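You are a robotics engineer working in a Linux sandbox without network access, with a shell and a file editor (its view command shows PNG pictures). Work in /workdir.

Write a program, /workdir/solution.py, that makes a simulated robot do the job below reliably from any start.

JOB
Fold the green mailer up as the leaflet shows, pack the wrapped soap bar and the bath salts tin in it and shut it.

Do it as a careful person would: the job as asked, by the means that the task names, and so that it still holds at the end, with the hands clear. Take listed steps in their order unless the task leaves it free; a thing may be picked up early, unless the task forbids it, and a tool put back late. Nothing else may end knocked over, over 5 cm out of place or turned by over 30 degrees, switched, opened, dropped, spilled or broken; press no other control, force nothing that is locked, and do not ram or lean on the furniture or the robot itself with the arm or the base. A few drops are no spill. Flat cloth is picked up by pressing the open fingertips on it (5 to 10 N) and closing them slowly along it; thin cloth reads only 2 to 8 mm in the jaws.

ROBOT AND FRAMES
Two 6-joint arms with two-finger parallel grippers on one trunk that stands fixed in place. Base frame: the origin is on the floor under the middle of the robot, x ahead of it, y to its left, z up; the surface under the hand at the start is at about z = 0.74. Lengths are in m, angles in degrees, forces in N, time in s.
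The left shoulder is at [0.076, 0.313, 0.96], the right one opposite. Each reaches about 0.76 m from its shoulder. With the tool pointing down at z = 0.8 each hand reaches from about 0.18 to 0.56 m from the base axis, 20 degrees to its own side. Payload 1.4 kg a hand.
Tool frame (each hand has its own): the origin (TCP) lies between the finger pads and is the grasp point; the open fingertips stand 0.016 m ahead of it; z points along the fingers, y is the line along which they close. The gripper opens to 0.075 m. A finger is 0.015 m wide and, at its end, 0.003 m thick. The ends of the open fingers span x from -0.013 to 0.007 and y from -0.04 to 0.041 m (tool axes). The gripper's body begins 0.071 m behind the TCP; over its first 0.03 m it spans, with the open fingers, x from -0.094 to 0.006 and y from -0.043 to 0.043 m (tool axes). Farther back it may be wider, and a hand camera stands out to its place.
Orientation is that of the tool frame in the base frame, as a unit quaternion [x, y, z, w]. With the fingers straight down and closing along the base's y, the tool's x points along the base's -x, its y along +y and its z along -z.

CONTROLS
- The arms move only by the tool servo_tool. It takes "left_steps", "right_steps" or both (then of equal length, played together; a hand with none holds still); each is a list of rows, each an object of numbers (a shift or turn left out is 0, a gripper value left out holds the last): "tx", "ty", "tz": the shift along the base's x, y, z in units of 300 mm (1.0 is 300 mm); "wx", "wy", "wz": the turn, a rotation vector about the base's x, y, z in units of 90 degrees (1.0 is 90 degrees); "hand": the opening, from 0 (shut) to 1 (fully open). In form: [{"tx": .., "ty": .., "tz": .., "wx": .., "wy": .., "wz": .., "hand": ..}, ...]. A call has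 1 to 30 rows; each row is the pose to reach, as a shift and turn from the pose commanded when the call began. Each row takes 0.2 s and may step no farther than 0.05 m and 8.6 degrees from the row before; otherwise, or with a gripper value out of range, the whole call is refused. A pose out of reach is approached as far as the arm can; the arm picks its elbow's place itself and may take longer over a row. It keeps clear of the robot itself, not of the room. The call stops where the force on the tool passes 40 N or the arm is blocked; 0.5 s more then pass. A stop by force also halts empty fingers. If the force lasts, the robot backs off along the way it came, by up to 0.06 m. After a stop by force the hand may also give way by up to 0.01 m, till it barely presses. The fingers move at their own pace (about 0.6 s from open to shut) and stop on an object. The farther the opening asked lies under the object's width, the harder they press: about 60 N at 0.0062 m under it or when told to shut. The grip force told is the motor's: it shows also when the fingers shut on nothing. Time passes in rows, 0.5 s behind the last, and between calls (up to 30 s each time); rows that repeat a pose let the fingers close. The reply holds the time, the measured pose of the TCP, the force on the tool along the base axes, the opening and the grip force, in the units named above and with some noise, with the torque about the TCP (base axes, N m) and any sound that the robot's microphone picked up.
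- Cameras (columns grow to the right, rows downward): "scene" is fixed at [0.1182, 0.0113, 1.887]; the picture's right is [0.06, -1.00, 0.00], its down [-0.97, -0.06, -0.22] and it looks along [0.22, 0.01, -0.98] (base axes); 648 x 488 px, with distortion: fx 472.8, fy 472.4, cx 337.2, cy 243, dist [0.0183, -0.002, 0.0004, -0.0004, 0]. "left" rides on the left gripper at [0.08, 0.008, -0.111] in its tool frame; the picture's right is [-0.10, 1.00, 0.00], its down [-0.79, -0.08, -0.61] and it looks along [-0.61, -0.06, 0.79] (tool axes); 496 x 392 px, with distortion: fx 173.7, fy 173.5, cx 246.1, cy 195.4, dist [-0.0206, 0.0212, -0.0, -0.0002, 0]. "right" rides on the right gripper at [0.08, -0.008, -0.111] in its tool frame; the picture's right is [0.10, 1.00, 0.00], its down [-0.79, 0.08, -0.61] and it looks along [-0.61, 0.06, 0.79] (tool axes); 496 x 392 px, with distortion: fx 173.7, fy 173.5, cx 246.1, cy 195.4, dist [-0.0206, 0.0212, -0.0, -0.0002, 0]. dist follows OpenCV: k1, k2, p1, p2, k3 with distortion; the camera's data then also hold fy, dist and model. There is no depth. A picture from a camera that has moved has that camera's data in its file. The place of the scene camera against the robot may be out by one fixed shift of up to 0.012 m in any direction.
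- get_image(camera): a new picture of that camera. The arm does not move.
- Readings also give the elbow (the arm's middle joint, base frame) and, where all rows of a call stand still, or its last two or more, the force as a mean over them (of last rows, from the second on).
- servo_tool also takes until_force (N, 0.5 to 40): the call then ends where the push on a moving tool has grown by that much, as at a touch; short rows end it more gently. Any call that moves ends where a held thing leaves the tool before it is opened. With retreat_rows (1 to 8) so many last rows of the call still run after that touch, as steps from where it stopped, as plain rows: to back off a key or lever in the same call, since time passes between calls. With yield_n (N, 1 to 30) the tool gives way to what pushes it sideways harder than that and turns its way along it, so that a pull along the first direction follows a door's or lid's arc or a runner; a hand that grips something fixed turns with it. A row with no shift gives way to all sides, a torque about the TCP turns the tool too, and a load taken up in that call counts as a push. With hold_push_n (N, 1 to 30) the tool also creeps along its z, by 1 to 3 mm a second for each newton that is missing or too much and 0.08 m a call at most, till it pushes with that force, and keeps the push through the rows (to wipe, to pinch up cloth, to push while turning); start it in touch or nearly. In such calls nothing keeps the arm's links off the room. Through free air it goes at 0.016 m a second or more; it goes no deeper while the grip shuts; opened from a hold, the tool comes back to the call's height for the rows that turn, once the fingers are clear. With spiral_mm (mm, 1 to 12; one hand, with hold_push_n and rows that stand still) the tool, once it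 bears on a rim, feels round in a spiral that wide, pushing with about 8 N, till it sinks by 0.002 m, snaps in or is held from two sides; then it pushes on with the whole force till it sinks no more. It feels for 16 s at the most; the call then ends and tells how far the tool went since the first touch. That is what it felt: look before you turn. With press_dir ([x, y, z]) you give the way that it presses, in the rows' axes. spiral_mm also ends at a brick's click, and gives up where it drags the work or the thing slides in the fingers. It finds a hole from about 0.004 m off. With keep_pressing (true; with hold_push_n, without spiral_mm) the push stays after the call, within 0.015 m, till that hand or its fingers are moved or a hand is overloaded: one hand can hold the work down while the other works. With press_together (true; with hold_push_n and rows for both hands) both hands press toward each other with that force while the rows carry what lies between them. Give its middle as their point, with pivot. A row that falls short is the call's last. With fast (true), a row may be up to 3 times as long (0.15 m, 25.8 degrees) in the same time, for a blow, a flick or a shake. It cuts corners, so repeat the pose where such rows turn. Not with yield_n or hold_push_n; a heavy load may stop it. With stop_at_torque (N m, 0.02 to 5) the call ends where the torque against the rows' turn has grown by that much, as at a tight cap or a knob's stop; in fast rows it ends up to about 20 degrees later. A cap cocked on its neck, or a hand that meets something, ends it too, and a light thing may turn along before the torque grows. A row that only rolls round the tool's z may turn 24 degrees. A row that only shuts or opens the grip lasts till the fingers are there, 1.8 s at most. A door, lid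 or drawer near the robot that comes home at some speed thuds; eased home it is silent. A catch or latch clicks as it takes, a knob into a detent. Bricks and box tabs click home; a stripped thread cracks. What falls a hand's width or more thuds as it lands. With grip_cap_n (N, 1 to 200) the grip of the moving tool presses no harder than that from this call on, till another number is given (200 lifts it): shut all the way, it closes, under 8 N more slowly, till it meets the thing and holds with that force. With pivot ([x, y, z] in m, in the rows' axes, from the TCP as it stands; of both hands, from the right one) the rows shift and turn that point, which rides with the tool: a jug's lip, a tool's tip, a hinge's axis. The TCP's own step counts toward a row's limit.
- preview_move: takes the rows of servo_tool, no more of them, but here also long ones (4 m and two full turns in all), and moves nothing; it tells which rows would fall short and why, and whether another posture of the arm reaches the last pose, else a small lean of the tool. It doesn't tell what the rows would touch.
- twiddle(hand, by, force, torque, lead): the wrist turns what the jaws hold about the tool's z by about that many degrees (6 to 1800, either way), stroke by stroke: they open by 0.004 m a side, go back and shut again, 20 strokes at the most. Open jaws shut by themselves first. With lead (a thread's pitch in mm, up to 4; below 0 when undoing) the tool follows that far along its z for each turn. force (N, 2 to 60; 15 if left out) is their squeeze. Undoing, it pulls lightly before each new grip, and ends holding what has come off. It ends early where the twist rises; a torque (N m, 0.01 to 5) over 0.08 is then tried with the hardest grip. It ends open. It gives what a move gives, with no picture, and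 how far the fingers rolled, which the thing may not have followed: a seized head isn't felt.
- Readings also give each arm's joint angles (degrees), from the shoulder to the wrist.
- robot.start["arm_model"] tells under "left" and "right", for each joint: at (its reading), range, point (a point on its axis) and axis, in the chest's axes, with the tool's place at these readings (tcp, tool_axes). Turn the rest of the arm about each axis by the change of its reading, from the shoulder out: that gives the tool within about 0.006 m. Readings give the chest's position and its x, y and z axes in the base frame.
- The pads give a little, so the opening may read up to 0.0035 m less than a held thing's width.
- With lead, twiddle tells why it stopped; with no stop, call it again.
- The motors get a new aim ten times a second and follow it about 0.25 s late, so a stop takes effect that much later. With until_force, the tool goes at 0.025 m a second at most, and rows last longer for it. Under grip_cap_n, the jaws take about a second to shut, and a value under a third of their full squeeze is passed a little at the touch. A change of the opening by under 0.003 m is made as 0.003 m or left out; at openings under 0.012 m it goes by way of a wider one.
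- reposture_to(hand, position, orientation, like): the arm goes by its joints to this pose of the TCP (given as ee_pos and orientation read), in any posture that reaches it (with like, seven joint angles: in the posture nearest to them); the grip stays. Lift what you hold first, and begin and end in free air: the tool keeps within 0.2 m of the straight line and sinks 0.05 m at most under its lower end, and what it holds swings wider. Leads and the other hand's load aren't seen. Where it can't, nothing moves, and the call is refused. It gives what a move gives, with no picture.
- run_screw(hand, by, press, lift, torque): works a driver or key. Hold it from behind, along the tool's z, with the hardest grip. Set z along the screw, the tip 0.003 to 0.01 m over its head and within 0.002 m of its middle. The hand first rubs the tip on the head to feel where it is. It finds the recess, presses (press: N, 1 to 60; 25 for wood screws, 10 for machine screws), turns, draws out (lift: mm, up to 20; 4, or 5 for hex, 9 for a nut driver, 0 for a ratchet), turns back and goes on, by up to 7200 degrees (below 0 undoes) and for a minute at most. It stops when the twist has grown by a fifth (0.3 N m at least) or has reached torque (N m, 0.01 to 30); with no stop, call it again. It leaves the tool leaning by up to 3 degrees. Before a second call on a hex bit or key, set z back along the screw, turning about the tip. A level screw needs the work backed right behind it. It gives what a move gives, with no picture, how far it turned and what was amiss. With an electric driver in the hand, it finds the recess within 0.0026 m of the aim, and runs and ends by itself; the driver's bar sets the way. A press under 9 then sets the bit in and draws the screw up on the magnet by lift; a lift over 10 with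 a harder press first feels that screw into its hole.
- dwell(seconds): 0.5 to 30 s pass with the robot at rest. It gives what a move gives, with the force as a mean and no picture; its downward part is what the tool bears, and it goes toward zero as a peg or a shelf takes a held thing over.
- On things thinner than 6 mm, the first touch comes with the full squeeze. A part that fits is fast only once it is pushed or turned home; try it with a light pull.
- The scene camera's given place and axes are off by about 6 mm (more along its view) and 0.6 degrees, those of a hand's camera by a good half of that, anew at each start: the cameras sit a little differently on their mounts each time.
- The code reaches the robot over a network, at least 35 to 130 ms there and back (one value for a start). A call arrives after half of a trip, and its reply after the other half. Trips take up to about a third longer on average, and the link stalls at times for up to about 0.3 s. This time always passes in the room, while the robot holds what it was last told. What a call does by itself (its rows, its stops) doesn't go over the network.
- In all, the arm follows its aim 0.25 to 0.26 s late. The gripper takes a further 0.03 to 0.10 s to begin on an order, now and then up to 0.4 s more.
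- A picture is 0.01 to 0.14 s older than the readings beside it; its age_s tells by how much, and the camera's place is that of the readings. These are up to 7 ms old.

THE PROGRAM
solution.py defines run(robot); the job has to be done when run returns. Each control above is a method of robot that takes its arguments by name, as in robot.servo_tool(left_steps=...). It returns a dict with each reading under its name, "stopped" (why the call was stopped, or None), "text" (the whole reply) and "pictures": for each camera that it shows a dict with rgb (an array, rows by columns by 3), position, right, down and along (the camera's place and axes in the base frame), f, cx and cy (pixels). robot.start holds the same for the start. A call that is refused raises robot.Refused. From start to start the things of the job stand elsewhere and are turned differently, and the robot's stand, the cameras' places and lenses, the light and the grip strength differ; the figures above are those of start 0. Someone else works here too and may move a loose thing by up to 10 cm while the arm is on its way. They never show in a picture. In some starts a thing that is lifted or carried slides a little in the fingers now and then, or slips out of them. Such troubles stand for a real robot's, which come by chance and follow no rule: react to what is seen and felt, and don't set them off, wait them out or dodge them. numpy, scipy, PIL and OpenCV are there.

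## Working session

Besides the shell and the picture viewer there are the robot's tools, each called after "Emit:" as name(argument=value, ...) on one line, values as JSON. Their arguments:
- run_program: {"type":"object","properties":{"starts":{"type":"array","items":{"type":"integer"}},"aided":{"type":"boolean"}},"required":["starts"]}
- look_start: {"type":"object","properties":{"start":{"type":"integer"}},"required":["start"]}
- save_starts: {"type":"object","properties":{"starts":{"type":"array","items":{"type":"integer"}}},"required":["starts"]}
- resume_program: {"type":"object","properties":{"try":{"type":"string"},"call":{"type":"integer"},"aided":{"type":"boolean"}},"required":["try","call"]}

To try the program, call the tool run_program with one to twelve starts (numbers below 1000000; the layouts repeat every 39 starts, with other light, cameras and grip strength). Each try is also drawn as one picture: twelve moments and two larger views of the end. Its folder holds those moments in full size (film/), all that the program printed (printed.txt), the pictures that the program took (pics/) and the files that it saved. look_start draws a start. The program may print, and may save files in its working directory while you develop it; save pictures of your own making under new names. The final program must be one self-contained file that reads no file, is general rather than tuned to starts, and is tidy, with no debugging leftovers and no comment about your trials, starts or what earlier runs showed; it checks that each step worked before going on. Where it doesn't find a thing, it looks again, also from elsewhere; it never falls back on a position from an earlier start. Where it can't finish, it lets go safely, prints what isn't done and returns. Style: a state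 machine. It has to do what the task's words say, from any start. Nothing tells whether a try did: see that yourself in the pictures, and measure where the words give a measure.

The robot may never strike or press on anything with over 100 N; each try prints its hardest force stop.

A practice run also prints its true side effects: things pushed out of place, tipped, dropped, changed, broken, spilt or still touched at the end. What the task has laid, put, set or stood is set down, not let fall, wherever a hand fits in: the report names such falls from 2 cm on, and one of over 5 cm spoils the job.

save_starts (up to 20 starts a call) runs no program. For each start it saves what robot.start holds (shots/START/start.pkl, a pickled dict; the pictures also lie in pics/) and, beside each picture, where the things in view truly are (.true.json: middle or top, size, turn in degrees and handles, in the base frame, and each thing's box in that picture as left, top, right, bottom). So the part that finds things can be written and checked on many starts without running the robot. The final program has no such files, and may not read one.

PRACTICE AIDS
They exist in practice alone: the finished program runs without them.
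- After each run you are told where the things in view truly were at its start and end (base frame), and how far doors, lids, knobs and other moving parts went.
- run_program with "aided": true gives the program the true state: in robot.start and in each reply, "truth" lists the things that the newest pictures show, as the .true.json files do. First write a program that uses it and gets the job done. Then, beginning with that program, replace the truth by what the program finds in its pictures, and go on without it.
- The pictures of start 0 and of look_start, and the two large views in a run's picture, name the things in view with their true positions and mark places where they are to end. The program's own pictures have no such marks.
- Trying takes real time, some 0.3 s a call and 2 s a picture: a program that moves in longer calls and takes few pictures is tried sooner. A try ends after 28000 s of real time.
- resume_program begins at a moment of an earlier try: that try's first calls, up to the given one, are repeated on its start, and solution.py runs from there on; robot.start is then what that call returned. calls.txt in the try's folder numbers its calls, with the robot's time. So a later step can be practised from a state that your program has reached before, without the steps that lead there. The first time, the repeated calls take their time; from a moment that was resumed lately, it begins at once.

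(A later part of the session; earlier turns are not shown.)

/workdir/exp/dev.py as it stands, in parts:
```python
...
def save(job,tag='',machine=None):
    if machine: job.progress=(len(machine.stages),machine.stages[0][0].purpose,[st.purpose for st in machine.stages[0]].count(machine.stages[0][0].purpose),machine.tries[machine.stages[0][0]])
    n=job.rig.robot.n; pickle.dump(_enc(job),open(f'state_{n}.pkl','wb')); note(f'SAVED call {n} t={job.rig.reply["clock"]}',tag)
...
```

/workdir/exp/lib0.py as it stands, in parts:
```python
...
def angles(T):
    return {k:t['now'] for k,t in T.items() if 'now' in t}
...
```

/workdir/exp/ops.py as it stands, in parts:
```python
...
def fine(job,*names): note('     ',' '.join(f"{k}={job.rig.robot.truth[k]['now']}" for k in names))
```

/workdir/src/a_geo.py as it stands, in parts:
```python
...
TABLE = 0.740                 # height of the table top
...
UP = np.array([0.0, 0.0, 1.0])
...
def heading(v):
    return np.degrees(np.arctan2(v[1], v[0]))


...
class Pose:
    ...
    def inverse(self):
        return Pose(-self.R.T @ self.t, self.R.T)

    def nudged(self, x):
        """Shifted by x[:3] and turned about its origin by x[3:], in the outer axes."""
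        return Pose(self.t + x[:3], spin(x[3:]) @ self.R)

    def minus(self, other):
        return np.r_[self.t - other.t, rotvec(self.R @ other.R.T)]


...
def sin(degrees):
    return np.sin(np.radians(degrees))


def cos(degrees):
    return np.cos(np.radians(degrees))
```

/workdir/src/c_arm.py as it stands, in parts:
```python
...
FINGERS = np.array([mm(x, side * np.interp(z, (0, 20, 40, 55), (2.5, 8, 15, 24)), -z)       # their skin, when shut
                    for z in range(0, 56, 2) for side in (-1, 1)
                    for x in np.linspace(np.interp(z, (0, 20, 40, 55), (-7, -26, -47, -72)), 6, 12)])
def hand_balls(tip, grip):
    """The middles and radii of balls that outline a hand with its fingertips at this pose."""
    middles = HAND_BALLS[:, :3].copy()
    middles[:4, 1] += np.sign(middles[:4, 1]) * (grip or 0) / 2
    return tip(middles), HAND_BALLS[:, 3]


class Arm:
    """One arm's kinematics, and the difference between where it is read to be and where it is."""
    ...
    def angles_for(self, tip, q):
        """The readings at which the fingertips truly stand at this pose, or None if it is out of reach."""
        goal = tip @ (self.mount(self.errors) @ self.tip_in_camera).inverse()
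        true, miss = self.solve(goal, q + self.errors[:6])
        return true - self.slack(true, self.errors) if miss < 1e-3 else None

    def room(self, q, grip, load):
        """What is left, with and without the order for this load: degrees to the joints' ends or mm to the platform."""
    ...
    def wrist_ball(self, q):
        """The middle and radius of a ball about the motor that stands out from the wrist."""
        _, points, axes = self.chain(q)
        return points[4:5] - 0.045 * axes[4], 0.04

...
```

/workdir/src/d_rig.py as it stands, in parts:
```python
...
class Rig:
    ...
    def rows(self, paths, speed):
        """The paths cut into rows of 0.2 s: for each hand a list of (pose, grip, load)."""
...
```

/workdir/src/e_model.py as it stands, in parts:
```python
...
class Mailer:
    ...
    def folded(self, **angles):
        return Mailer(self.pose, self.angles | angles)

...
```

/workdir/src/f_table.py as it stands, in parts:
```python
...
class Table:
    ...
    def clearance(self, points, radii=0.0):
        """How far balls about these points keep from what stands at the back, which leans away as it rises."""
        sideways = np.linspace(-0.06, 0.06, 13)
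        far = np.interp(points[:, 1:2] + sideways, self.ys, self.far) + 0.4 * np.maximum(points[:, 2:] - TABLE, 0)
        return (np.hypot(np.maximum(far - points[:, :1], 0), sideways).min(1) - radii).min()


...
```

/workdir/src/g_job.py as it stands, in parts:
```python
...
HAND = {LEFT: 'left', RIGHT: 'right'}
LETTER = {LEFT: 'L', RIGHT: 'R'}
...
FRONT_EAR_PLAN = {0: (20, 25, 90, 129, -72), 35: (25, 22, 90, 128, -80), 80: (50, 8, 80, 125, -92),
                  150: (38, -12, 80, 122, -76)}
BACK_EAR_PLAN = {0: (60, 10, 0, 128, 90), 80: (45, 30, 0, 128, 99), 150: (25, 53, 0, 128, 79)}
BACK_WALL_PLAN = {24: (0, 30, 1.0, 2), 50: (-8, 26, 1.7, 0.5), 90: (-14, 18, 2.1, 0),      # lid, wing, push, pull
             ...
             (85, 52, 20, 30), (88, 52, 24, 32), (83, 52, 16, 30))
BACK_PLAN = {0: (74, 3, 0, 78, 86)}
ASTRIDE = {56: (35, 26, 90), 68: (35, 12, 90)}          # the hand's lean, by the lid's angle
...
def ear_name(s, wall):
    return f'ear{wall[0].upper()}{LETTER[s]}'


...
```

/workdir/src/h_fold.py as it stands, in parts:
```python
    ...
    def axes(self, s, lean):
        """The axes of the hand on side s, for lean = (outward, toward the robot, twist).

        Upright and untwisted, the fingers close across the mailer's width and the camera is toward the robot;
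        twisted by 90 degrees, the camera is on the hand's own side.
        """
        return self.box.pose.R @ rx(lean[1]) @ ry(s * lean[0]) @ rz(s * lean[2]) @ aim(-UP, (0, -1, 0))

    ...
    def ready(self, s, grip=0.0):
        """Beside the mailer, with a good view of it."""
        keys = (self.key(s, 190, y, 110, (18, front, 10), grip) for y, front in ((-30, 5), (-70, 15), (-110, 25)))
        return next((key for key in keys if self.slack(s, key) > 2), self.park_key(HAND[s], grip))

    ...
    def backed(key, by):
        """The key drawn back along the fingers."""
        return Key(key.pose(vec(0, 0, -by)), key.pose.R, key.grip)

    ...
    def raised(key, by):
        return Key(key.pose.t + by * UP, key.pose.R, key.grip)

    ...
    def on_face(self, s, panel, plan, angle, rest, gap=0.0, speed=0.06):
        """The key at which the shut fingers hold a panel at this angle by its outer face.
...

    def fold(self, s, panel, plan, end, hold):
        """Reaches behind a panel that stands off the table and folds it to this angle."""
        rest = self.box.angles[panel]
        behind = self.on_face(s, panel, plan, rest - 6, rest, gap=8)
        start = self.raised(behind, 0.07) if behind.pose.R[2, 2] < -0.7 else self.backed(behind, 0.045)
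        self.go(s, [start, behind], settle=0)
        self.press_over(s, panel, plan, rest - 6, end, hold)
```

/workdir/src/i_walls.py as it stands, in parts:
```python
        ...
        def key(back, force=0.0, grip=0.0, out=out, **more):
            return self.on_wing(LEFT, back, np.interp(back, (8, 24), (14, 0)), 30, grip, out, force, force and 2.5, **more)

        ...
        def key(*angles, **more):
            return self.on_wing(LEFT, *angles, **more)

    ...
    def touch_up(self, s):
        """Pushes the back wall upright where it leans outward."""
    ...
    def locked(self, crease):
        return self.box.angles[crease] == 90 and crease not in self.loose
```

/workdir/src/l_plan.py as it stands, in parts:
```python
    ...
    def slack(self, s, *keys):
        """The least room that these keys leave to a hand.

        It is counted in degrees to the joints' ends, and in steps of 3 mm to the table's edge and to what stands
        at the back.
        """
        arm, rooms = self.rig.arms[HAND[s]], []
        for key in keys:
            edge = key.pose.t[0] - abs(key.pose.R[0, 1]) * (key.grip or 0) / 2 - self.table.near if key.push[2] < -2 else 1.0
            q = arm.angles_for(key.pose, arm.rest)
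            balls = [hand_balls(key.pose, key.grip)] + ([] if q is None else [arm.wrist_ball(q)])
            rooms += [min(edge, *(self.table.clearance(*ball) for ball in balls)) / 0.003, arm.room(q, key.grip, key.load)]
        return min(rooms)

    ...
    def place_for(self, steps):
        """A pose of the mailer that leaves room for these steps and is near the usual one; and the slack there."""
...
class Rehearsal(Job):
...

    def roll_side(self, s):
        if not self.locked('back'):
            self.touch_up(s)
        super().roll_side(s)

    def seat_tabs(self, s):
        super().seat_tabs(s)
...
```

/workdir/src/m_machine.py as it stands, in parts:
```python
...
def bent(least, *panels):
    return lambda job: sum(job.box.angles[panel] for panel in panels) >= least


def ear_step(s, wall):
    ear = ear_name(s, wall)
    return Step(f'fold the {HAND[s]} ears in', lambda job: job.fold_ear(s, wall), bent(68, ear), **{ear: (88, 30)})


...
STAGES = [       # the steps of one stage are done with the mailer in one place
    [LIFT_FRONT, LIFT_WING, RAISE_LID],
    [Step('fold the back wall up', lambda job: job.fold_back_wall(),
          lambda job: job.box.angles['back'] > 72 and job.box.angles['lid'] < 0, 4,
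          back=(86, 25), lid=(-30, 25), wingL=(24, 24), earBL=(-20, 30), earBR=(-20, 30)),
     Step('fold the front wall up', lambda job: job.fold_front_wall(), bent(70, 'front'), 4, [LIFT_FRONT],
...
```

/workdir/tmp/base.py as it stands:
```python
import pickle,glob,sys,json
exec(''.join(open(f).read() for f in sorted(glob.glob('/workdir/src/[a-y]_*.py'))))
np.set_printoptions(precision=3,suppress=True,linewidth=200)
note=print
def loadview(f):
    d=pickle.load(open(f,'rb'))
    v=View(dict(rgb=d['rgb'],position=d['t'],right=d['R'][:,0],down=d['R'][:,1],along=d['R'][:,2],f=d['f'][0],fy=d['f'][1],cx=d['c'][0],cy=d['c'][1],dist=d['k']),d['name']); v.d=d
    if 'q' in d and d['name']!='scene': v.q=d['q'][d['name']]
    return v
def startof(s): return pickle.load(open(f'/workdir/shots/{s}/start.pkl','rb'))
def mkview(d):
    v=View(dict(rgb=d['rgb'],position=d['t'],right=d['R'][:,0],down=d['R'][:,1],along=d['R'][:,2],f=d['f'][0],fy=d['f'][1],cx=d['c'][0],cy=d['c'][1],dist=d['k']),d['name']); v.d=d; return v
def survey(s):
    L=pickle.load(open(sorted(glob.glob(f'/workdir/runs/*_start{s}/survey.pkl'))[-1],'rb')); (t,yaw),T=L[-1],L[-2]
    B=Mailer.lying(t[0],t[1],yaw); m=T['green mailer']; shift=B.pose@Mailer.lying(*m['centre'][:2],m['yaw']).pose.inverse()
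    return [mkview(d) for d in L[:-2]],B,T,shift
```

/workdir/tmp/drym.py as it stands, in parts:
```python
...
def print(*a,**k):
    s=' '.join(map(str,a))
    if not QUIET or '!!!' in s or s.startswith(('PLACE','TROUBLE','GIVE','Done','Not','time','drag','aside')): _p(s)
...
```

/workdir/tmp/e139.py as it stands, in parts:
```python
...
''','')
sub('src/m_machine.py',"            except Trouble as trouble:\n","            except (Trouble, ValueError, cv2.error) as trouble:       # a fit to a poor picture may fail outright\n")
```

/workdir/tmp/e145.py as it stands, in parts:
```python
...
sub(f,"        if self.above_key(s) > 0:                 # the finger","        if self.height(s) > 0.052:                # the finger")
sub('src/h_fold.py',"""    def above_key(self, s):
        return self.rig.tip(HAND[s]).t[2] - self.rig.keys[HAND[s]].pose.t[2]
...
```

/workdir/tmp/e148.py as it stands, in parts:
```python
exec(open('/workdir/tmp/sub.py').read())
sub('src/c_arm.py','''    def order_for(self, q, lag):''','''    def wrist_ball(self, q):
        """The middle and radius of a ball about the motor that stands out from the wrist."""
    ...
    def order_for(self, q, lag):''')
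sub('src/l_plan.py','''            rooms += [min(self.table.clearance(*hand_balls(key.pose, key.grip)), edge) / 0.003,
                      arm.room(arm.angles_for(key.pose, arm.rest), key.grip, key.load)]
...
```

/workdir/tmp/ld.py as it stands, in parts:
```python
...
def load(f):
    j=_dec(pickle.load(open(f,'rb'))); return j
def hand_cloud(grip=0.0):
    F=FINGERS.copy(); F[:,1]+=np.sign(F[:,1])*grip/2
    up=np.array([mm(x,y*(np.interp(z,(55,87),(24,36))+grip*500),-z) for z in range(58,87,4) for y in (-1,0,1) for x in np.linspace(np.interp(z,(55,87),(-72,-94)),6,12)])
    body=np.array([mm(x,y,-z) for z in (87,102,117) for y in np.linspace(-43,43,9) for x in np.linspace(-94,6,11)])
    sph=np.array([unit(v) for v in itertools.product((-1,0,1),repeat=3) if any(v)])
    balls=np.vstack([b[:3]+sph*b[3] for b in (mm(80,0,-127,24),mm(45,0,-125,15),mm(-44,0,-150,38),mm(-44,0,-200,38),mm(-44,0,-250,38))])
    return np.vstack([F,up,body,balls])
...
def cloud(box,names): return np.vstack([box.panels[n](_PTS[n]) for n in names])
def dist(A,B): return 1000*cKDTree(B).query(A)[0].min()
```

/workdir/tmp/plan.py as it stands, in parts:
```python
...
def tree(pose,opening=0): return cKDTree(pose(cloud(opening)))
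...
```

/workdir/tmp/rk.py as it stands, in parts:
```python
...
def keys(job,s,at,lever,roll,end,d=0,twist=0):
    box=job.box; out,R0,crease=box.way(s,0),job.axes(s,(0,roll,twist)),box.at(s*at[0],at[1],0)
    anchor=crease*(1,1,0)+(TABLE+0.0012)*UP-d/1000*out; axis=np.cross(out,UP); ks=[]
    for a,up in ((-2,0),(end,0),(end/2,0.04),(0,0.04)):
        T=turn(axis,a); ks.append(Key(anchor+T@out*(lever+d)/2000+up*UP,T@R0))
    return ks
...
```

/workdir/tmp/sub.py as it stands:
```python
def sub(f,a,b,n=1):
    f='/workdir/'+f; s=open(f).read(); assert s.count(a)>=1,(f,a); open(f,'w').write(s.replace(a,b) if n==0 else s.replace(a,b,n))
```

```bash
cd /workdir && python3 - <<'E'
import json,glob
d=json.load(open(glob.glob('shots/8/pics/000_scene.true.json')[0]))
print([t['name'] for t in (d if isinstance(d,list) else d.get('things',d))])
E
python3 -c "
from PIL import Image
a=Image.open('runs/147_start75/pics/002_scene.png'); a.save('tmp/m.png')"; sed -n 60,149p src/g_job.py; head -12 runs/147_start75/log.txt | cut -c1-200
```

```text
['green mailer', 'wrapped soap bar', 'green mailer inside', 'bath salts tin', 'green mailer left inner wall', 'green mailer left wall top', 'green mailer right inner wall', 'green mailer left front ear', 'green mailer left outer wall', 'green mailer right wall top']

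class Job:
    def __init__(self, robot):
        self.rig = Rig(robot)
        self.box = self.table = None
        self.things = {'soap': Thing('soap', LEFT, 0.046), 'tin': Thing('tin', RIGHT, 0.051)}
        self.pinned = None
        self.attempt = 0
        self.lost = set()                         # the things that have to be looked for
        self.loose = set()                        # the creases that have been bent and can still give

    def park_key(self, name, grip=None):
        side = 1 if name == 'left' else -1
        return Key((0.27, side * 0.36, 0.95), hand_axes(-side * 25), grip)

    def park(self, *names, grip=None):
        self.rig.move(speed=0.2, settle=1, **{name: self.park_key(name, grip) for name in names or SIDES})

    def survey(self):
        """Finds the blank, measures the arms and the cameras against it, and finds the things and the free table."""
        rig, shots = self.rig, []
        rig.gains = {}
        self.park(grip=OPENING)
        first = [rig.look(name) for name in ('scene', *SIDES)]
        for name in SIDES:
            side = rig.arms[name].side
            for x, y, z, yaw, out, roll in SURVEY_VIEWS:
                rig.move(speed=0.2, settle=2, **{name: Key((x, side * y, z), hand_axes(side * yaw, out, side * roll))})
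                shots.append(rig.look(name))
            self.park(name)
        scene = rig.look('scene')
        if green_has_moved(first[0], scene):
            raise Trouble('the blank was moved')
        blank, score = search_blank(first)
        if score < 0.45:
            blank, score = search_blank([*first, *shots])
        note('search', blank.pose.t, blank.yaw, score)
        self.box = calibrate(rig, blank, shots)
        rig.gains = balance([*shots, scene], self.box)
        if locate_camera(scene, self.box, (16, 10, 5, 3, 3)) is not None:
            rig.scene_pose = scene.pose
        note('blank', self.box.pose.t, self.box.yaw, 'scene', scene.pose.minus(scene.told))
        views = [*shots, scene, *[rig.look(name) for name in SIDES]]
        for thing in self.things.values():
            if not thing.find(views):
                self.search(thing)
        self.table = Table(views, self.box, self.things.values())
        self.surveyed(views)

    def aside(self, thing):
        return np.linalg.norm(thing.pose.t - self.spot_for(thing)) < 0.04

    def see(self, pose=None, **angles):
        """Brings the mailer's model up to date from pictures.

        pose is where it has been slid to, and angles gives the expected angle and the range of each crease that has
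        been worked on.  For those, the free hands also look from the side.
        """
        rig = self.rig
        self.loose |= set(angles)
        free = [s for s in HAND if not self.pinned or self.pinned[0] != s]
        for s in free:
            rig.realign(HAND[s])
        sights = [Sight(rig.look(HAND[s]), FREE_DOUBT if s in free else PRESSED_DOUBT) for s in HAND]
        above = Sight(rig.look('scene'), SCENE_DOUBT)
        lookouts = {}
        for s in free if angles else ():
            keys = (self.key(s, 180, y, 105, (32, front, twist)) for y, front, twist in SIDE_VIEWS)
            lookouts[HAND[s]] = next((key for key in keys if self.slack(s, key) > 4), self.ready(s))
        if lookouts:
            rig.move(speed=0.2, settle=2, **lookouts)
            sights += [Sight(rig.look(name), FREE_DOUBT) for name in lookouts]
            rig.move(speed=0.2, settle=0, **{HAND[s]: self.ready(s) for s in free})
        box, share = track([*sights, above], self.box, pose or self.box.pose, angles, self.loose)
        if share < 0.5:
            raise Trouble('the mailer is not seen as it should be')
        self.box = box

    def withdraw(self):
        """Eases off and lets go, then takes both hands away along their fingers and upward."""
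        order, self.pinned, ways = sorted(HAND, key=lambda s: bool(self.pinned and self.pinned[0] == s)), None, []
        for s in order:
            here = self.rig.here(HAND[s])
            free = Key(here.pose.t, here.pose.R, min(OPENING, self.rig.width(HAND[s]) + 0.016), wait=2)
            back = self.backed(free, 0.05)
            ways.insert(0, (s, here))
            ways += [(s, key) for key in (free, back, self.raised(back, max(0.0, 0.9 - back.pose.t[2])), self.park_key(HAND[s]))]
        for s, key in ways:
            with contextlib.suppress(Trouble):
                self.go(s, key, speed=0.1)
search [ 0.315 -0.105  0.741] -107.99999999989198 0.9794052839279175
calibrated 14 rms 0.9866375002601177 {'left': array([-0.002 , -0.0201,  0.1527]), 'right': array([ 0.0002, -0.017 ,  0.1481])} [-0.007   0.0852 -0.2996  0.634   0.0296 -1.0651  0.8429  0.9856  0.1218 
 -0.3762  0.669  -0.3451 -0.149  -0.0442 -0.181   1.2119 -0.1367]
blank [ 0.3148 -0.1024  0.741 ] -109.71663638415023 scene [-0.0286 -0.0088 -0.023   0.0051 -0.023  -0.0074]
table near 0.13 far [0.52 0.58 0.56 0.62 0.89 0.89 0.9  0.9  0.9  0.9  0.9  0.9  0.9  0.9  0.76 0.75 0.74]
shift [-0.0069  0.0056  0.      0.      0.     -0.0125]
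   soap [0.5315 0.2335 0.74  ] err [-2.5  0.7]
   tin [ 0.3695 -0.319   0.74  ] err [ 3.4 -1.9]
SAVED call 37 t=43.3 surveyed
hover soap 0.76 [-0.0015  0.003   0.      0.      0.      0.    ]
hover soap 0.78 [-0.0015  0.      0.      0.      0.      0.0175]
hover tin 0.8 [ 0.     -0.0015  0.      0.      0.      0.    ]
```

View /workdir/tmp/m.png

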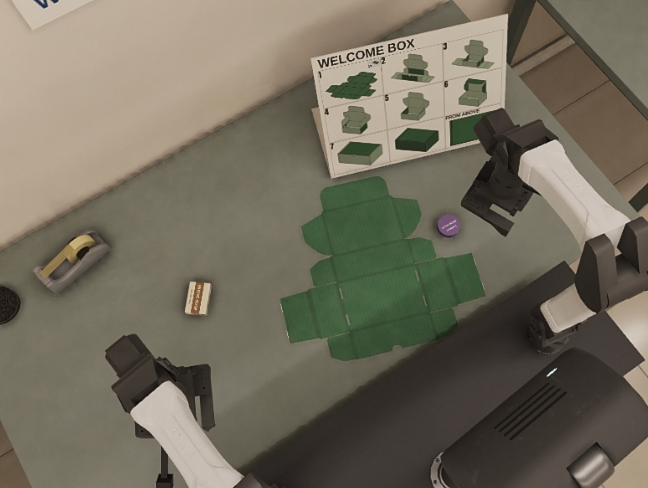

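```bash
cd /workdir && cat > tmp/tu.py <<'E'
exec(open('/workdir/tmp/ld.py').read())
def note(*a): pass
from scipy.optimize import brentq
C=hand_cloud(0.0); far=C[:,2]<-0.03
for run,st in (('147_start75',287),('137_start56',332)):
  job=load(f'runs/{run}/state_{st}.pkl')
  for s in (1,-1):
    arm=job.rig.arms[HAND[s]]; rest=job.box.angles['back']
    for el,yaw,x in ((16,1,78),(20,12,78),(22,20,78),(22,20,76),(26,20,76),(22,28,76)):
        w=(cos(el)*cos(yaw),cos(el)*sin(yaw),sin(el)); a=np.degrees(np.arcsin(w[0])); b=np.degrees(np.arctan2(w[1],w[2]))
        tw=brentq(lambda t:job.axes(s,(a,b,t))[2,0],-80,80)
        plan={0:(round(a),round(b),round(tw),x,86)}
        behind=job.on_face(s,'back',plan,rest-4,rest,gap=7); start=job.backed(behind,0.05); end=job.on_face(s,'back',plan,97,rest-12)
        out=[]
        for k,ang in ((start,rest),(behind,rest),(end,97)):
            box=job.box.folded(back=ang); q=arm.angles_for(k.pose,arm.rest); P=k.pose(C)
            L=LETTER[s]
            out.append(f"tip {np.round(job.box.pose.inverse()(k.pose.t)*1000)} slack {arm.room(q,0,k.load):.0f} q5 {np.degrees(q[4]):.0f} wr {np.round(arm.wrist_ball(q)[0][0],2)} tab {1000*(P[:,2].min()-TABLE):.0f} "+' '.join(f"{n} {dist(P,cloud(box,[n])):.0f}" for n in ('lid','wing'+L,'earB'+L,'inner'+L,'back')))
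        print(run,s,el,yaw,plan); print('    '+'\n    '.join(out))
    if run[0:3]=='147': break
  
E
OMP_NUM_THREADS=1 python3 tmp/tu.py 2>&1 | head -80
```

```text
147_start75 1 16 1 {0: (74, 3, -4, 78, 86)}
    tip [126.  81.  36.] slack 13 q5 15 wr [ 0.62 -0.27  0.83] tab 18 lid 49 wingR 35 earBR 38 innerR 25 back 40
    tip [78. 82. 22.] slack 13 q5 15 wr [ 0.61 -0.22  0.84] tab 5 lid 27 wingR 16 earBR 10 innerR 21 back 11
    tip [78. 60. 31.] slack 13 q5 15 wr [ 0.59 -0.22  0.85] tab 13 lid 23 wingR 16 earBR 1 innerR 9 back 1
147_start75 1 20 12 {0: (67, 30, -32, 78, 86)}
    tip [124.  75.  38.] slack 19 q5 21 wr [ 0.57 -0.28  0.88] tab 28 lid 45 wingR 33 earBR 34 innerR 13 back 36
    tip [78. 85. 21.] slack 22 q5 24 wr [ 0.56 -0.22  0.88] tab 11 lid 25 wingR 14 earBR 10 innerR 9 back 11
    tip [78. 62. 31.] slack 21 q5 24 wr [ 0.54 -0.22  0.89] tab 21 lid 20 wingR 12 earBR 2 innerR 15 back 2
147_start75 1 22 20 {0: (61, 40, -44, 78, 86)}
    tip [122.  71.  39.] slack 25 q5 27 wr [ 0.53 -0.27  0.91] tab 32 lid 42 wingR 32 earBR 30 innerR 17 back 33
    tip [78. 87. 21.] slack 29 q5 31 wr [ 0.53 -0.22  0.89] tab 14 lid 24 wingR 13 earBR 9 innerR 10 back 10
    tip [78. 63. 31.] slack 27 q5 31 wr [ 0.51 -0.22  0.91] tab 24 lid 18 wingR 10 earBR 0 innerR 17 back 1
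147_start75 1 22 20 {0: (61, 40, -44, 76, 86)}
    tip [120.  72.  39.] slack 25 q5 27 wr [ 0.53 -0.27  0.91] tab 32 lid 40 wingR 31 earBR 28 innerR 16 back 31
    tip [76. 87. 20.] slack 29 q5 31 wr [ 0.53 -0.22  0.89] tab 13 lid 23 wingR 12 earBR 9 innerR 10 back 10
    tip [76. 63. 31.] slack 28 q5 32 wr [ 0.51 -0.22  0.91] tab 24 lid 17 wingR 8 earBR 0 innerR 18 back 1
147_start75 1 26 20 {0: (58, 35, -40, 76, 86)}
    tip [118.  73.  42.] slack 29 q5 31 wr [ 0.54 -0.26  0.91] tab 40 lid 38 wingR 27 earBR 27 innerR 26 back 30
    tip [76. 88. 20.] slack 32 q5 34 wr [ 0.54 -0.21  0.9 ] tab 19 lid 21 wingR 8 earBR 9 innerR 16 back 10
    tip [76. 63. 31.] slack 31 q5 35 wr [ 0.51 -0.22  0.91] tab 30 lid 15 wingR 4 earBR 1 innerR 24 back 2
147_start75 1 22 28 {0: (55, 49, -55, 76, 86)}
    tip [117.  69.  38.] slack 32 q5 34 wr [ 0.49 -0.27  0.92] tab 31 lid 38 wingR 32 earBR 25 innerR 15 back 28
    tip [76. 91. 19.] slack 37 q5 39 wr [ 0.5  -0.22  0.9 ] tab 12 lid 22 wingR 13 earBR 9 innerR 10 back 10
    tip [76. 66. 31.] slack 35 q5 39 wr [ 0.48 -0.22  0.91] tab 25 lid 15 wingR 8 earBR 1 innerR 18 back 2
137_start56 1 16 1 {0: (74, 3, -4, 78, 86)}
    tip [126.  81.  36.] slack 12 q5 14 wr [ 0.62 -0.26  0.83] tab 18 lid 49 wingR 35 earBR 38 innerR 24 back 40
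    tip [78. 82. 22.] slack 13 q5 15 wr [ 0.61 -0.2   0.84] tab 5 lid 27 wingR 16 earBR 10 innerR 21 back 11
    tip [78. 60. 31.] slack 13 q5 15 wr [ 0.59 -0.2   0.85] tab 13 lid 23 wingR 15 earBR 1 innerR 9 back 1
137_start56 1 20 12 {0: (67, 30, -32, 78, 86)}
    tip [124.  75.  39.] slack 19 q5 21 wr [ 0.57 -0.26  0.88] tab 29 lid 45 wingR 33 earBR 33 innerR 13 back 36
    tip [78. 84. 22.] slack 23 q5 25 wr [ 0.56 -0.21  0.88] tab 12 lid 25 wingR 13 earBR 10 innerR 9 back 11
    tip [78. 62. 31.] slack 21 q5 25 wr [ 0.54 -0.21  0.89] tab 21 lid 20 wingR 12 earBR 2 innerR 15 back 2
137_start56 1 22 20 {0: (61, 40, -44, 78, 86)}
    tip [122.  71.  39.] slack 26 q5 28 wr [ 0.53 -0.25  0.9 ] tab 33 lid 42 wingR 32 earBR 30 innerR 16 back 33
    tip [78. 86. 21.] slack 30 q5 32 wr [ 0.54 -0.21  0.89] tab 14 lid 24 wingR 13 earBR 9 innerR 10 back 10
    tip [78. 63. 31.] slack 28 q5 32 wr [ 0.51 -0.21  0.9 ] tab 24 lid 18 wingR 10 earBR 0 innerR 17 back 1
137_start56 1 22 20 {0: (61, 40, -44, 76, 86)}
    tip [120.  72.  39.] slack 26 q5 28 wr [ 0.53 -0.25  0.9 ] tab 32 lid 40 wingR 31 earBR 28 innerR 16 back 31
    tip [76. 87. 21.] slack 30 q5 32 wr [ 0.54 -0.2   0.89] tab 14 lid 23 wingR 12 earBR 9 innerR 11 back 10
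    tip [76. 63. 31.] slack 29 q5 33 wr [ 0.51 -0.2   0.9 ] tab 24 lid 17 wingR 8 earBR 0 innerR 18 back 1
137_start56 1 26 20 {0: (58, 35, -40, 76, 86)}
    tip [118.  73.  42.] slack 29 q5 31 wr [ 0.54 -0.24  0.91] tab 41 lid 38 wingR 27 earBR 26 innerR 26 back 30
    tip [76. 88. 20.] slack 33 q5 35 wr [ 0.54 -0.2   0.89] tab 19 lid 21 wingR 8 earBR 9 innerR 17 back 10
    tip [76. 63. 31.] slack 32 q5 35 wr [ 0.52 -0.2   0.91] tab 30 lid 15 wingR 4 earBR 1 innerR 24 back 2
137_start56 1 22 28 {0: (55, 49, -55, 76, 86)}
    tip [117.  69.  38.] slack 33 q5 35 wr [ 0.49 -0.25  0.91] tab 31 lid 38 wingR 31 earBR 24 innerR 15 back 28
    tip [76. 91. 19.] slack 38 q5 40 wr [ 0.51 -0.2   0.89] tab 13 lid 22 wingR 13 earBR 9 innerR 10 back 10
    tip [76. 66. 31.] slack 36 q5 40 wr [ 0.48 -0.2   0.91] tab 25 lid 15 wingR 8 earBR 1 innerR 18 back 2
137_start56 -1 16 1 {0: (74, 3, -4, 78, 86)}
    tip [-126.   81.   36.] slack 12 q5 14 wr [0.46 0.35 0.83] tab 18 lid 48 wingL 39 earBL 38 innerL 30 back 40
    tip [-78.  82.  22.] slack 13 q5 15 wr [0.47 0.3  0.81] tab 5 lid 27 wingL 21 earBL 11 innerL 22 back 11
    tip [-78.  60.  31.] slack 12 q5 15 wr [0.45 0.3  0.82] tab 13 lid 22 wingL 18 earBL 2 innerL 13 back 1
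137_start56 -1 20 12 {0: (67, 30, -32, 78, 86)}
    tip [-124.   75.   39.] slack 18 q5 20 wr [0.42 0.35 0.84] tab 29 lid 44 wingL 37 earBL 33 innerL 28 back 36
    tip [-78.  84.  22.] slack 22 q5 24 wr [0.44 0.3  0.82] tab 12 lid 25 wingL 18 earBL 10 innerL 12 back 10
    tip [-78.  62.  31.] slack 21 q5 24 wr [0.41 0.3  0.83] tab 21 lid 19 wingL 13 earBL 2 innerL 20 back 2
137_start56 -1 22 20 {0: (61, 40, -44, 78, 86)}
    tip [-122.   71.   39.] slack 24 q5 26 wr [0.4  0.34 0.85] tab 33 lid 41 wingL 35 earBL 30 innerL 32 back 33
    tip [-78.  86.  21.] slack 29 q5 31 wr [0.42 0.3  0.83] tab 14 lid 23 wingL 17 earBL 10 innerL 13 back 10
    tip [-78.  63.  31.] slack 28 q5 32 wr [0.39 0.29 0.84] tab 24 lid 17 wingL 11 earBL 1 innerL 23 back 1
137_start56 -1 22 20 {0: (61, 40, -44, 76, 86)}
    tip [-120.   72.   39.] slack 25 q5 27 wr [0.4  0.34 0.85] tab 32 lid 39 wingL 34 earBL 28 innerL 32 back 30
    tip [-76.  87.  21.] slack 30 q5 32 wr [0.42 0.29 0.83] tab 14 lid 22 wingL 15 earBL 9 innerL 13 back 10
    tip [-76.  63.  31.] slack 28 q5 32 wr [0.39 0.29 0.84] tab 24 lid 16 wingL 9 earBL 1 innerL 23 back 1
137_start56 -1 26 20 {0: (58, 35, -40, 76, 86)}
    tip [-118.   73.   42.] slack 28 q5 30 wr [0.4  0.33 0.86] tab 41 lid 37 wingL 30 earBL 27 innerL 41 back 29
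    tip [-76.  88.  20.] slack 33 q5 35 wr [0.42 0.29 0.84] tab 19 lid 20 wingL 11 earBL 10 innerL 19 back 10
    tip [-76.  63.  31.] slack 31 q5 35 wr [0.4  0.29 0.85] tab 30 lid 14 wingL 5 earBL 2 innerL 30 back 1
137_start56 -1 22 28 {0: (55, 49, -55, 76, 86)}
    tip [-117.   69.   38.] slack 32 q5 34 wr [0.37 0.33 0.85] tab 31 lid 37 wingL 33 earBL 24 innerL 31 back 27
    tip [-76.  91.  19.] slack 28 q5 39 wr [0.4  0.29 0.83] tab 13 lid 21 wingL 16 earBL 9 innerL 12 back 10
    tip [-76.  66.  31.] slack 24 q5 40 wr [0.37 0.29 0.84] tab 25 lid 14 wingL 8 earBL 1 innerL 24 back 1
```

```bash
cd /workdir && grep -n "def pierced" -A12 src/e_model.py; cat > tmp/ea.py <<'E'
exec(open('/workdir/tmp/ld.py').read())
def note(*a): pass
C=hand_cloud(0.0)
job=load('runs/147_start70/state_247.pkl'); s=1; arm=job.rig.arms['right']; ear='earBR'; rest=job.box.angles[ear]; print(job.box.angles)
base={0: (60, 10, 0, 128, 90), 80: (45, 30, 0, 128, 99), 150: (25, 53, 0, 128, 79)}
for extra in ({},{-40:(60,10,0,128,78)},{-40:(60,10,0,132,76)},{-40:(60,10,0,134,74),0:(60,10,0,128,84)}):
    plan=dict(sorted((base|extra).items())); print(extra)
    behind=job.on_face(s,ear,plan,rest-6,rest,gap=8)
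    for tag,k,a in [('start',job.backed(behind,0.045),rest),('behind',behind,rest)]+[(a,job.on_face(s,ear,plan,a,rest),a) for a in (rest-6,-40,-30,-20,-10,0,20,40)]:
        box=job.box.folded(**{ear:a}); P=k.pose(C); q=arm.angles_for(k.pose,arm.rest)
        # how far the hand may be raised before it no longer stops an ear swung 12 degrees back
        up=0
        E=np.vstack([cloud(job.box.folded(**{ear:a-d}),[ear]) for d in (4,8,12,16)]); tree=cKDTree(E)
        while up<40 and tree.query(k.pose(FINGERS)+up*0.001*UP)[0].min()<0.0015: up+=1
        print(f'  {tag if isinstance(tag,str) else round(tag)} tip {np.round(job.box.pose.inverse()(k.pose.t)*1000)} up {up} slack {arm.room(q,0,k.load):.0f} wr {np.round(arm.wrist_ball(q)[0][0],2)} tab {1000*(P[:,2].min()-TABLE):.0f} '+' '.join(f"{n} {dist(P,cloud(box,[n])):.0f}" for n in ('lid','wingR',ear,'back','earFR')))
E
OMP_NUM_THREADS=1 python3 tmp/ea.py 2>&1 | head -80
```

```text
108:    def pierced(self, panel, points):
109-        """How far (mm) these points reach through a panel from its outer face."""
110-        local = self.panels[panel].inverse()(points)
111-        hull = cv2.convexHull(OUTLINE[panel][:, :2].astype(np.float32))[:, 0]
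112-        edge, to = np.roll(hull, -1, 0) - hull, local[:, None, :2] - hull
113-        within = (edge[:, 0] * to[..., 1] >= edge[:, 1] * to[..., 0]).all(1)
114-        return 1000 * (local[within, 2].max(initial=0) + CARD / 2)
115-
116-    def rim(self, chosen=slice(None)):
117-        """Points along all outlines, and the outlines' direction there."""
118-        R, t = self.R[RIM_PANEL[chosen]], self.t[RIM_PANEL[chosen]]
119-        return np.einsum('nij,nj->ni', R, RIM[chosen]) + t, np.einsum('nij,nj->ni', R, RIM_WAY[chosen])
120-
{'front': np.float64(89.98676399183428), 'back': np.float64(85.8997928631226), 'lid': np.float64(-35.59184136978217), 'tuck': 0.0, 'outerR': 0.0, 'topR': 0.0, 'innerR': 0.0, 'earFR': np.float64(-12.910925428759812), 'earBR': np.float64(-44.56017217106335), 'wingR': 0.0, 'outerL': 0.0, 'topL': 0.0, 'innerL': 0.0, 'earFL': np.float64(85.80959723386812), 'earBL': np.float64(86.37182337994932), 'wingL': np.float64(15.21832988081916)}
{}
  start tip [127. 106.  52.] up 0 slack 27 wr [ 0.6  -0.26  0.92] tab 50 lid 57 wingR 25 earBR 11 back 55 earFR 117
  behind tip [ 88. 110.  30.] up 1 slack 29 wr [ 0.6  -0.22  0.9 ] tab 28 lid 44 wingR 6 earBR 9 back 44 earFR 88
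  -51 tip [ 94. 105.  31.] up 19 slack 29 wr [ 0.6  -0.23  0.9 ] tab 28 lid 45 wingR 11 earBR 1 back 41 earFR 88
  -40 tip [107.  98.  31.] up 23 slack 28 wr [ 0.59 -0.24  0.9 ] tab 29 lid 49 wingR 19 earBR 1 back 39 earFR 91
  -30 tip [115.  91.  32.] up 24 slack 28 wr [ 0.59 -0.25  0.9 ] tab 29 lid 50 wingR 24 earBR 2 back 39 earFR 93
  -20 tip [121.  84.  32.] up 23 slack 28 wr [ 0.58 -0.26  0.9 ] tab 30 lid 51 wingR 28 earBR 1 back 39 earFR 95
  -10 tip [125.  77.  33.] up 22 slack 28 wr [ 0.57 -0.26  0.9 ] tab 30 lid 52 wingR 30 earBR 1 back 40 earFR 95
  0 tip [128.  68.  33.] up 22 slack 27 wr [ 0.56 -0.27  0.9 ] tab 31 lid 53 wingR 31 earBR 1 back 41 earFR 94
  20 tip [128.  52.  37.] up 20 slack 32 wr [ 0.53 -0.26  0.92] tab 34 lid 50 wingR 23 earBR 1 back 41 earFR 85
  40 tip [123.  39.  40.] up 17 slack 37 wr [ 0.5  -0.24  0.94] tab 37 lid 47 wingR 19 earBR 1 back 39 earFR 73
{-40: (60, 10, 0, 128, 78)}
  start tip [126. 106.  40.] up 0 slack 27 wr [ 0.6  -0.26  0.91] tab 38 lid 61 wingR 29 earBR 6 back 56 earFR 113
  behind tip [ 87. 110.  18.] up 0 slack 29 wr [ 0.6  -0.22  0.89] tab 16 lid 48 wingR 6 earBR 10 back 45 earFR 86
  -51 tip [ 93. 105.  19.] up 31 slack 29 wr [ 0.6  -0.23  0.89] tab 16 lid 50 wingR 12 earBR 1 back 42 earFR 85
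  -40 tip [103. 102.  19.] up 31 slack 28 wr [ 0.59 -0.24  0.89] tab 17 lid 55 wingR 22 earBR 1 back 41 earFR 89
  -30 tip [113.  94.  22.] up 31 slack 28 wr [ 0.59 -0.25  0.89] tab 20 lid 55 wingR 28 earBR 1 back 40 earFR 92
  -20 tip [120.  86.  26.] up 30 slack 28 wr [ 0.58 -0.26  0.89] tab 24 lid 55 wingR 31 earBR 1 back 40 earFR 94
  -10 tip [125.  77.  30.] up 25 slack 28 wr [ 0.57 -0.26  0.89] tab 27 lid 54 wingR 32 earBR 1 back 40 earFR 94
  0 tip [128.  68.  33.] up 22 slack 27 wr [ 0.56 -0.27  0.9 ] tab 31 lid 53 wingR 31 earBR 1 back 41 earFR 94
  20 tip [128.  52.  37.] up 20 slack 32 wr [ 0.53 -0.26  0.92] tab 34 lid 50 wingR 23 earBR 1 back 41 earFR 85
  40 tip [123.  39.  40.] up 17 slack 37 wr [ 0.5  -0.24  0.94] tab 37 lid 47 wingR 19 earBR 1 back 39 earFR 73
{-40: (60, 10, 0, 132, 76)}
  start tip [128. 109.  38.] up 0 slack 27 wr [ 0.6  -0.27  0.9 ] tab 36 lid 66 wingR 33 earBR 9 back 60 earFR 116
  behind tip [ 89. 113.  16.] up 2 slack 29 wr [ 0.6  -0.22  0.89] tab 14 lid 52 wingR 10 earBR 11 back 49 earFR 89
  -51 tip [ 95. 108.  16.] up 30 slack 29 wr [ 0.6  -0.23  0.89] tab 14 lid 55 wingR 15 earBR 1 back 45 earFR 89
  -40 tip [108. 102.  17.] up 33 slack 28 wr [ 0.6  -0.24  0.89] tab 15 lid 59 wingR 27 earBR 1 back 44 earFR 92
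  -30 tip [117.  94.  21.] up 32 slack 28 wr [ 0.59 -0.25  0.89] tab 19 lid 59 wingR 32 earBR 1 back 42 earFR 94
  -20 tip [122.  86.  25.] up 29 slack 28 wr [ 0.58 -0.26  0.89] tab 23 lid 57 wingR 33 earBR 1 back 42 earFR 95
  -10 tip [126.  77.  29.] up 25 slack 27 wr [ 0.57 -0.26  0.89] tab 27 lid 55 wingR 33 earBR 1 back 41 earFR 95
  0 tip [128.  68.  33.] up 22 slack 27 wr [ 0.56 -0.27  0.9 ] tab 31 lid 53 wingR 31 earBR 1 back 41 earFR 94
  20 tip [128.  52.  37.] up 20 slack 32 wr [ 0.53 -0.26  0.92] tab 34 lid 50 wingR 23 earBR 1 back 41 earFR 85
  40 tip [123.  39.  40.] up 17 slack 37 wr [ 0.5  -0.24  0.94] tab 37 lid 47 wingR 19 earBR 1 back 39 earFR 73
{-40: (60, 10, 0, 134, 74), 0: (60, 10, 0, 128, 84)}
  start tip [129. 111.  36.] up 0 slack 27 wr [ 0.61 -0.27  0.9 ] tab 34 lid 68 wingR 35 earBR 11 back 62 earFR 117
  behind tip [ 90. 114.  14.] up 2 slack 29 wr [ 0.61 -0.22  0.89] tab 12 lid 55 wingR 12 earBR 11 back 50 earFR 91
  -51 tip [ 97. 109.  14.] up 32 slack 29 wr [ 0.6  -0.23  0.89] tab 12 lid 57 wingR 17 earBR 1 back 47 earFR 90
  -40 tip [111. 101.  15.] up 36 slack 28 wr [ 0.59 -0.25  0.88] tab 13 lid 62 wingR 30 earBR 1 back 45 earFR 93
  -30 tip [118.  94.  18.] up 36 slack 28 wr [ 0.59 -0.25  0.88] tab 16 lid 61 wingR 35 earBR 2 back 43 earFR 94
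  -20 tip [124.  85.  21.] up 33 slack 28 wr [ 0.58 -0.26  0.89] tab 19 lid 60 wingR 37 earBR 1 back 43 earFR 95
  -10 tip [127.  77.  24.] up 30 slack 27 wr [ 0.57 -0.26  0.89] tab 22 lid 58 wingR 36 earBR 1 back 42 earFR 94
  0 tip [128.  68.  27.] up 28 slack 27 wr [ 0.56 -0.27  0.89] tab 25 lid 56 wingR 34 earBR 1 back 41 earFR 93
  20 tip [128.  52.  32.] up 24 slack 32 wr [ 0.53 -0.26  0.92] tab 30 lid 52 wingR 25 earBR 1 back 41 earFR 84
  40 tip [123.  38.  37.] up 19 slack 37 wr [ 0.5  -0.24  0.94] tab 34 lid 48 wingR 18 earBR 1 back 39 earFR 72
```

```bash
cd /workdir && cat > tmp/ea2.py <<'E'
exec(open('/workdir/tmp/ld.py').read())
def note(*a): pass
C=hand_cloud(0.0)
for run,st,s,ear in (('147_start70',247,1,'earBR'),('147_start65',296,-1,'earBL')):
  job=load(f'runs/{run}/state_{st}.pkl'); arm=job.rig.arms[HAND[s]]; rest=job.box.angles[ear]; L=LETTER[s]; print(run,rest)
  trees={n:cKDTree(cloud(job.box,[n])) for n in ('lid','wing'+L,ear,'earF'+L)}
  for name,plan,back,up in (('now',BACK_EAR_PLAN,0.045,0),('b60',BACK_EAR_PLAN,0.06,0),('b70',BACK_EAR_PLAN,0.07,0),('low b70',{-40:(60,10,0,132,84),**BACK_EAR_PLAN},0.07,0),('low b60',{-40:(60,10,0,134,84),**BACK_EAR_PLAN},0.06,0)):
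    behind=job.on_face(s,ear,plan,rest-6,rest,gap=8); start=job.raised(job.backed(behind,back),up)
    job.rig.keys[HAND[s]]=job.ready(s); rows=job.rig.rows({HAND[s]:[start,behind]},0.15)[HAND[s]]
    poses=[job.ready(s).pose]+[r[0] for r in rows]; fine=[a.nudged(b.minus(a)*k/8) for a,b in zip(poses,poses[1:]) for k in range(8)]+[poses[-1]]*20
    for tau in (0,0.15):
        cur=fine[0]; best={n:(9,None) for n in trees}
        for p in fine:
            cur=cur.nudged(p.minus(cur)*(1 if tau==0 else 1-np.exp(-0.025/tau))); P=cur(C)
            for n,t in trees.items():
                d=t.query(P)[0].min()
                if d<best[n][0]-0.0005: best[n]=(d,np.round(job.box.pose.inverse()(cur.t)*1000))
        print(' ',name,tau,' '.join(f'{n} {1000*d:.0f}@{w}' for n,(d,w) in best.items() if d<0.03))
E
OMP_NUM_THREADS=1 python3 tmp/ea2.py 2>&1 | head -80
```

```text
147_start70 -44.56017217106335
  now 0 wingR 6@[ 88. 110.  30.] earBR 8@[120. 107.  48.]
  now 0.15 wingR 6@[ 89. 110.  31.] earBR 7@[124. 103.  51.]
  b60 0 wingR 6@[ 88. 110.  30.] earBR 8@[119. 107.  48.]
  b60 0.15 wingR 6@[ 89. 110.  31.] earBR 8@[120. 106.  48.]
  b70 0 wingR 6@[ 88. 110.  30.] earBR 8@[120. 107.  48.]
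  b70 0.15 wingR 6@[ 89. 110.  31.] earBR 7@[114. 107.  45.]
  low b70 0 wingR 13@[ 93. 110.  24.] earBR 7@[127. 107.  44.]
  low b70 0.15 wingR 14@[ 94. 110.  25.] earBR 7@[127. 107.  43.]
  low b60 0 wingR 15@[ 96. 111.  24.] earBR 8@[128. 108.  43.]
  low b60 0.15 wingR 15@[ 96. 111.  24.] earBR 7@[126. 108.  42.]
147_start65 -45.33017237639262
  now 0 wingL 14@[-89. 110.  31.] earBL 7@[-113.  107.   45.]
  now 0.15 wingL 13@[-88. 110.  31.] earBL 6@[-120.  104.   49.]
  b60 0 wingL 14@[-89. 110.  31.] earBL 6@[-111.  107.   44.]
  b60 0.15 wingL 14@[-89. 110.  31.] earBL 6@[-114.  107.   46.]
  b70 0 wingL 14@[-89. 110.  31.] earBL 6@[-113.  107.   45.]
  b70 0.15 wingL 14@[-89. 110.  31.] earBL 7@[-114.  107.   46.]
  low b70 0 wingL 20@[-94. 110.  25.] earBL 6@[-127.  107.   44.]
  low b70 0.15 wingL 20@[-94. 110.  25.] earBL 6@[-125.  107.   43.]
  low b60 0 wingL 22@[-95. 111.  25.] earBL 7@[-127.  108.   43.]
  low b60 0.15 wingL 22@[-95. 111.  25.] earBL 7@[-128.  107.   43.]
```

```bash
cd /workdir && grep -n "self.fold(" src/*.py; sed -i "s/for name,plan,back,up in (.*/for name,plan,back,up,G in (('g20',{-40:(60,10,0,136,82),**BACK_EAR_PLAN},0.045,0,20),('g20 b60',{-40:(60,10,0,136,82),**BACK_EAR_PLAN},0.06,0,20),('g20 b60 x',{-40:(60,10,0,136,79),**BACK_EAR_PLAN},0.06,0,18)):/; s/rest,gap=8)/rest,gap=G)/" tmp/ea2.py && OMP_NUM_THREADS=1 python3 tmp/ea2.py
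```

```text
src/i_walls.py:99:        self.fold(s, ear_name(s, wall), FRONT_EAR_PLAN if wall == 'front' else BACK_EAR_PLAN, 156, 5)
147_start70 -44.56017217106335
  g20 0 wingR 9@[ 88. 120.  21.] earBR 11@[132. 103.  50.]
  g20 0.15 wingR 10@[ 89. 120.  22.] earBR 10@[129. 107.  47.]
  g20 b60 0 wingR 9@[ 88. 120.  21.] earBR 16@[128. 116.  44.]
  g20 b60 0.15 wingR 10@[ 88. 120.  22.] earBR 15@[127. 115.  44.]
  g20 b60 x 0 wingR 11@[ 88. 120.  19.] earBR 16@[129. 116.  42.]
  g20 b60 x 0.15 wingR 11@[ 88. 120.  19.] earBR 15@[130. 114.  43.]
147_start65 -45.33017237639262
  g20 0 wingL 25@[-90. 119.  24.] earBL 10@[-130.  105.   49.]
  g20 0.15 wingL 25@[-93. 119.  26.] earBL 9@[-130.  106.   48.]
  g20 b60 0 wingL 25@[-93. 119.  26.] earBL 15@[-127.  116.   45.]
  g20 b60 0.15 wingL 25@[-93. 119.  25.] earBL 14@[-130.  114.   47.]
  g20 b60 x 0 wingL 27@[-94. 119.  23.] earBL 15@[-128.  116.   43.]
  g20 b60 x 0.15 wingL 27@[-93. 119.  23.] earBL 14@[-131.  113.   45.]
```

```bash
cd /workdir && cat > tmp/e148b.py <<'E'
exec(open('/workdir/tmp/sub.py').read())
sub('src/g_job.py','BACK_EAR_PLAN = {0: (60','BACK_EAR_PLAN = {-40: (60, 10, 0, 136, 79), 0: (60')
sub('src/g_job.py','BACK_PLAN = {0: (74, 3, 0, 78, 86)}','BACK_PLAN = {0: (61, 40, -44, 78, 86)}')
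sub('src/h_fold.py','''def fold(self, s, panel, plan, end, hold):
        """Reaches behind a panel that stands off the table and folds it to this angle."""
        rest = self.box.angles[panel]
        behind = self.on_face(s, panel, plan, rest - 6, rest, gap=8)
        start = self.raised(behind, 0.07) if behind.pose.R[2, 2] < -0.7 else self.backed(behind, 0.045)''','''def fold(self, s, panel, plan, gap, end, hold):
        """Reaches gap mm behind a panel that stands off the table and folds it to this angle."""
        rest = self.box.angles[panel]
        behind = self.on_face(s, panel, plan, rest - 6, rest, gap)
        start = self.raised(behind, 0.07) if behind.pose.R[2, 2] < -0.7 else self.backed(behind, 0.06)''')
sub('src/i_walls.py','''        self.fold(s, ear_name(s, wall), FRONT_EAR_PLAN if wall == 'front' else BACK_EAR_PLAN, 156, 5)''','''        plan, gap = (FRONT_EAR_PLAN, 8) if wall == 'front' else (BACK_EAR_PLAN, 18)
        self.fold(s, ear_name(s, wall), plan, gap, 156, 5)''')
sub('src/m_machine.py',"bent(68, ear), **{ear","bent(68, ear), 6, **{ear")
sub('src/c_arm.py','''axes[4], 0.04''','''axes[4], 0.03''')
sub('src/l_plan.py','''            balls = [hand_balls(key.pose, key.grip)] + ([] if q is None else [arm.wrist_ball(q)])
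            rooms += [min(edge, *(self.table.clearance(*ball) for ball in balls)) / 0.003, arm.room(q, key.grip, key.load)]
''','''            rooms += [min(self.table.clearance(*hand_balls(key.pose, key.grip)), edge) / 0.003, arm.room(q, key.grip, key.load)]
            if q is not None:
                rooms.append(8.5 + self.table.clearance(*arm.wrist_ball(q)) / 0.005)
''')
sub('src/l_plan.py','''        at the back.
''','''        at the back.  The wrist, which mostly passes over what stands there, counts for less.
''')
sub('src/l_plan.py','''    def roll_side(self, s):
        if not self.locked('back'):
            self.touch_up(s)
        super().roll_side(s)

''','')
E
python3 tmp/e148b.py; cat > tmp/wr2.py <<'E'
import sys,re,time
exec(open('/workdir/tmp/ld.py').read())
def note(*a): pass
_wb=Arm.wrist_ball
def mode(new):
    Arm.wrist_ball=_wb if new else (lambda self,q:(np.array([[0,0,1.0]]),0.0))
def choose(job,stage):
    step,*rest=stage
    for count in dict.fromkeys((len(rest), len(rest) // 2, 0)):
        g,room=job.place_for([step,*rest[:count]])
        if room>(7 if count else 2): return f'{g.t[:2]} {heading(g.R[:,0]):.0f} n{count}/{len(rest)} r{room:.0f}'
for run in sys.argv[1:]:
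    sts=sorted(glob.glob(run+'/state_*.pkl'),key=lambda f:int(re.findall(r'(\d+)\.pkl',f)[0])); seen=set(); out=[]
    for f in sts:
        job=load(f)
        if not hasattr(job,'progress') or job.progress[0] in seen: continue
        job.__dict__.setdefault('loose',set()); job.rig.__dict__.setdefault('astray',set())
        seen.add(job.progress[0]); stage=STAGES[len(STAGES)-job.progress[0]]
        I=[i for i,st in enumerate(stage) if st.purpose==job.progress[1]]; stage=stage[I[0]:] if I else stage
        if job.progress[0] not in (2,3): continue
        mode(False); a=choose(job,stage); mode(True); b=choose(job,stage)
        if a!=b or 'n0' in a: out.append(f'S{5-job.progress[0]} {a} => {b}')
    print(run[5:],' | '.join(out),flush=True)
E
R=$(ls -d runs/134_* runs/135_* runs/137_* runs/140_* runs/147_*); A=$(echo "$R" | awk 'NR%2'); B=$(echo "$R" | awk 'NR%2==0'); (OMP_NUM_THREADS=1 python3 tmp/wr2.py $A > tmp/a.txt 2>&1 &  OMP_NUM_THREADS=1 python3 tmp/wr2.py $B > tmp/b.txt 2>&1; wait); cat tmp/a.txt tmp/b.txt | grep "=>\|Error\|line"
```

```text
134_start6 S2 [0.38 0.  ] -86 n8/8 r15 => [0.38 0.  ] -90 n8/8 r10
135_start5 S2 [0.38 0.  ] -86 n0/9 r16 => [0.38 0.  ] -86 n0/9 r16
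137_start39 S2 [0.38 0.  ] -86 n9/9 r15 => [0.38 0.  ] -86 n9/9 r14
137_start44 S2 [0.38 0.  ] -86 n0/9 r20 => [0.38 0.  ] -86 n0/9 r20
137_start56 S2 [0.38 0.05] -82 n9/9 r10 => [0.368 0.   ] -90 n9/9 r7
147_start72 S2 [0.38 0.  ] -86 n9/9 r16 => [0.38 0.  ] -86 n9/9 r15
147_start76 S2 [0.368 0.05 ] -82 n0/9 r12 => [0.368 0.05 ] -82 n0/9 r12 | S3 [0.356 0.   ] -86 n4/4 r10 => [0.344 0.   ] -90 n4/4 r10
134_start3 S2 [0.38 0.  ] -86 n8/8 r17 => [0.38 0.  ] -86 n8/8 r12
134_start5 S2 [0.368 0.1  ] -94 n4/8 r7 => [0.38 0.  ] -86 n0/8 r18
134_start7 S2 [0.38  0.075] -86 n8/8 r7 => [0.392 0.1  ] -94 n4/8 r11 | S3 [0.38 0.  ] -86 n4/4 r10 => [0.38 0.  ] -90 n4/4 r9
135_start7 S2 [0.38 0.  ] -86 n0/9 r17 => [0.38 0.  ] -86 n0/9 r17 | S3 [0.38 0.  ] -86 n4/4 r10 => [0.38 0.  ] -90 n4/4 r9
147_start75 S2 [0.38 0.  ] -86 n9/9 r17 => [0.38 0.  ] -86 n9/9 r11
```

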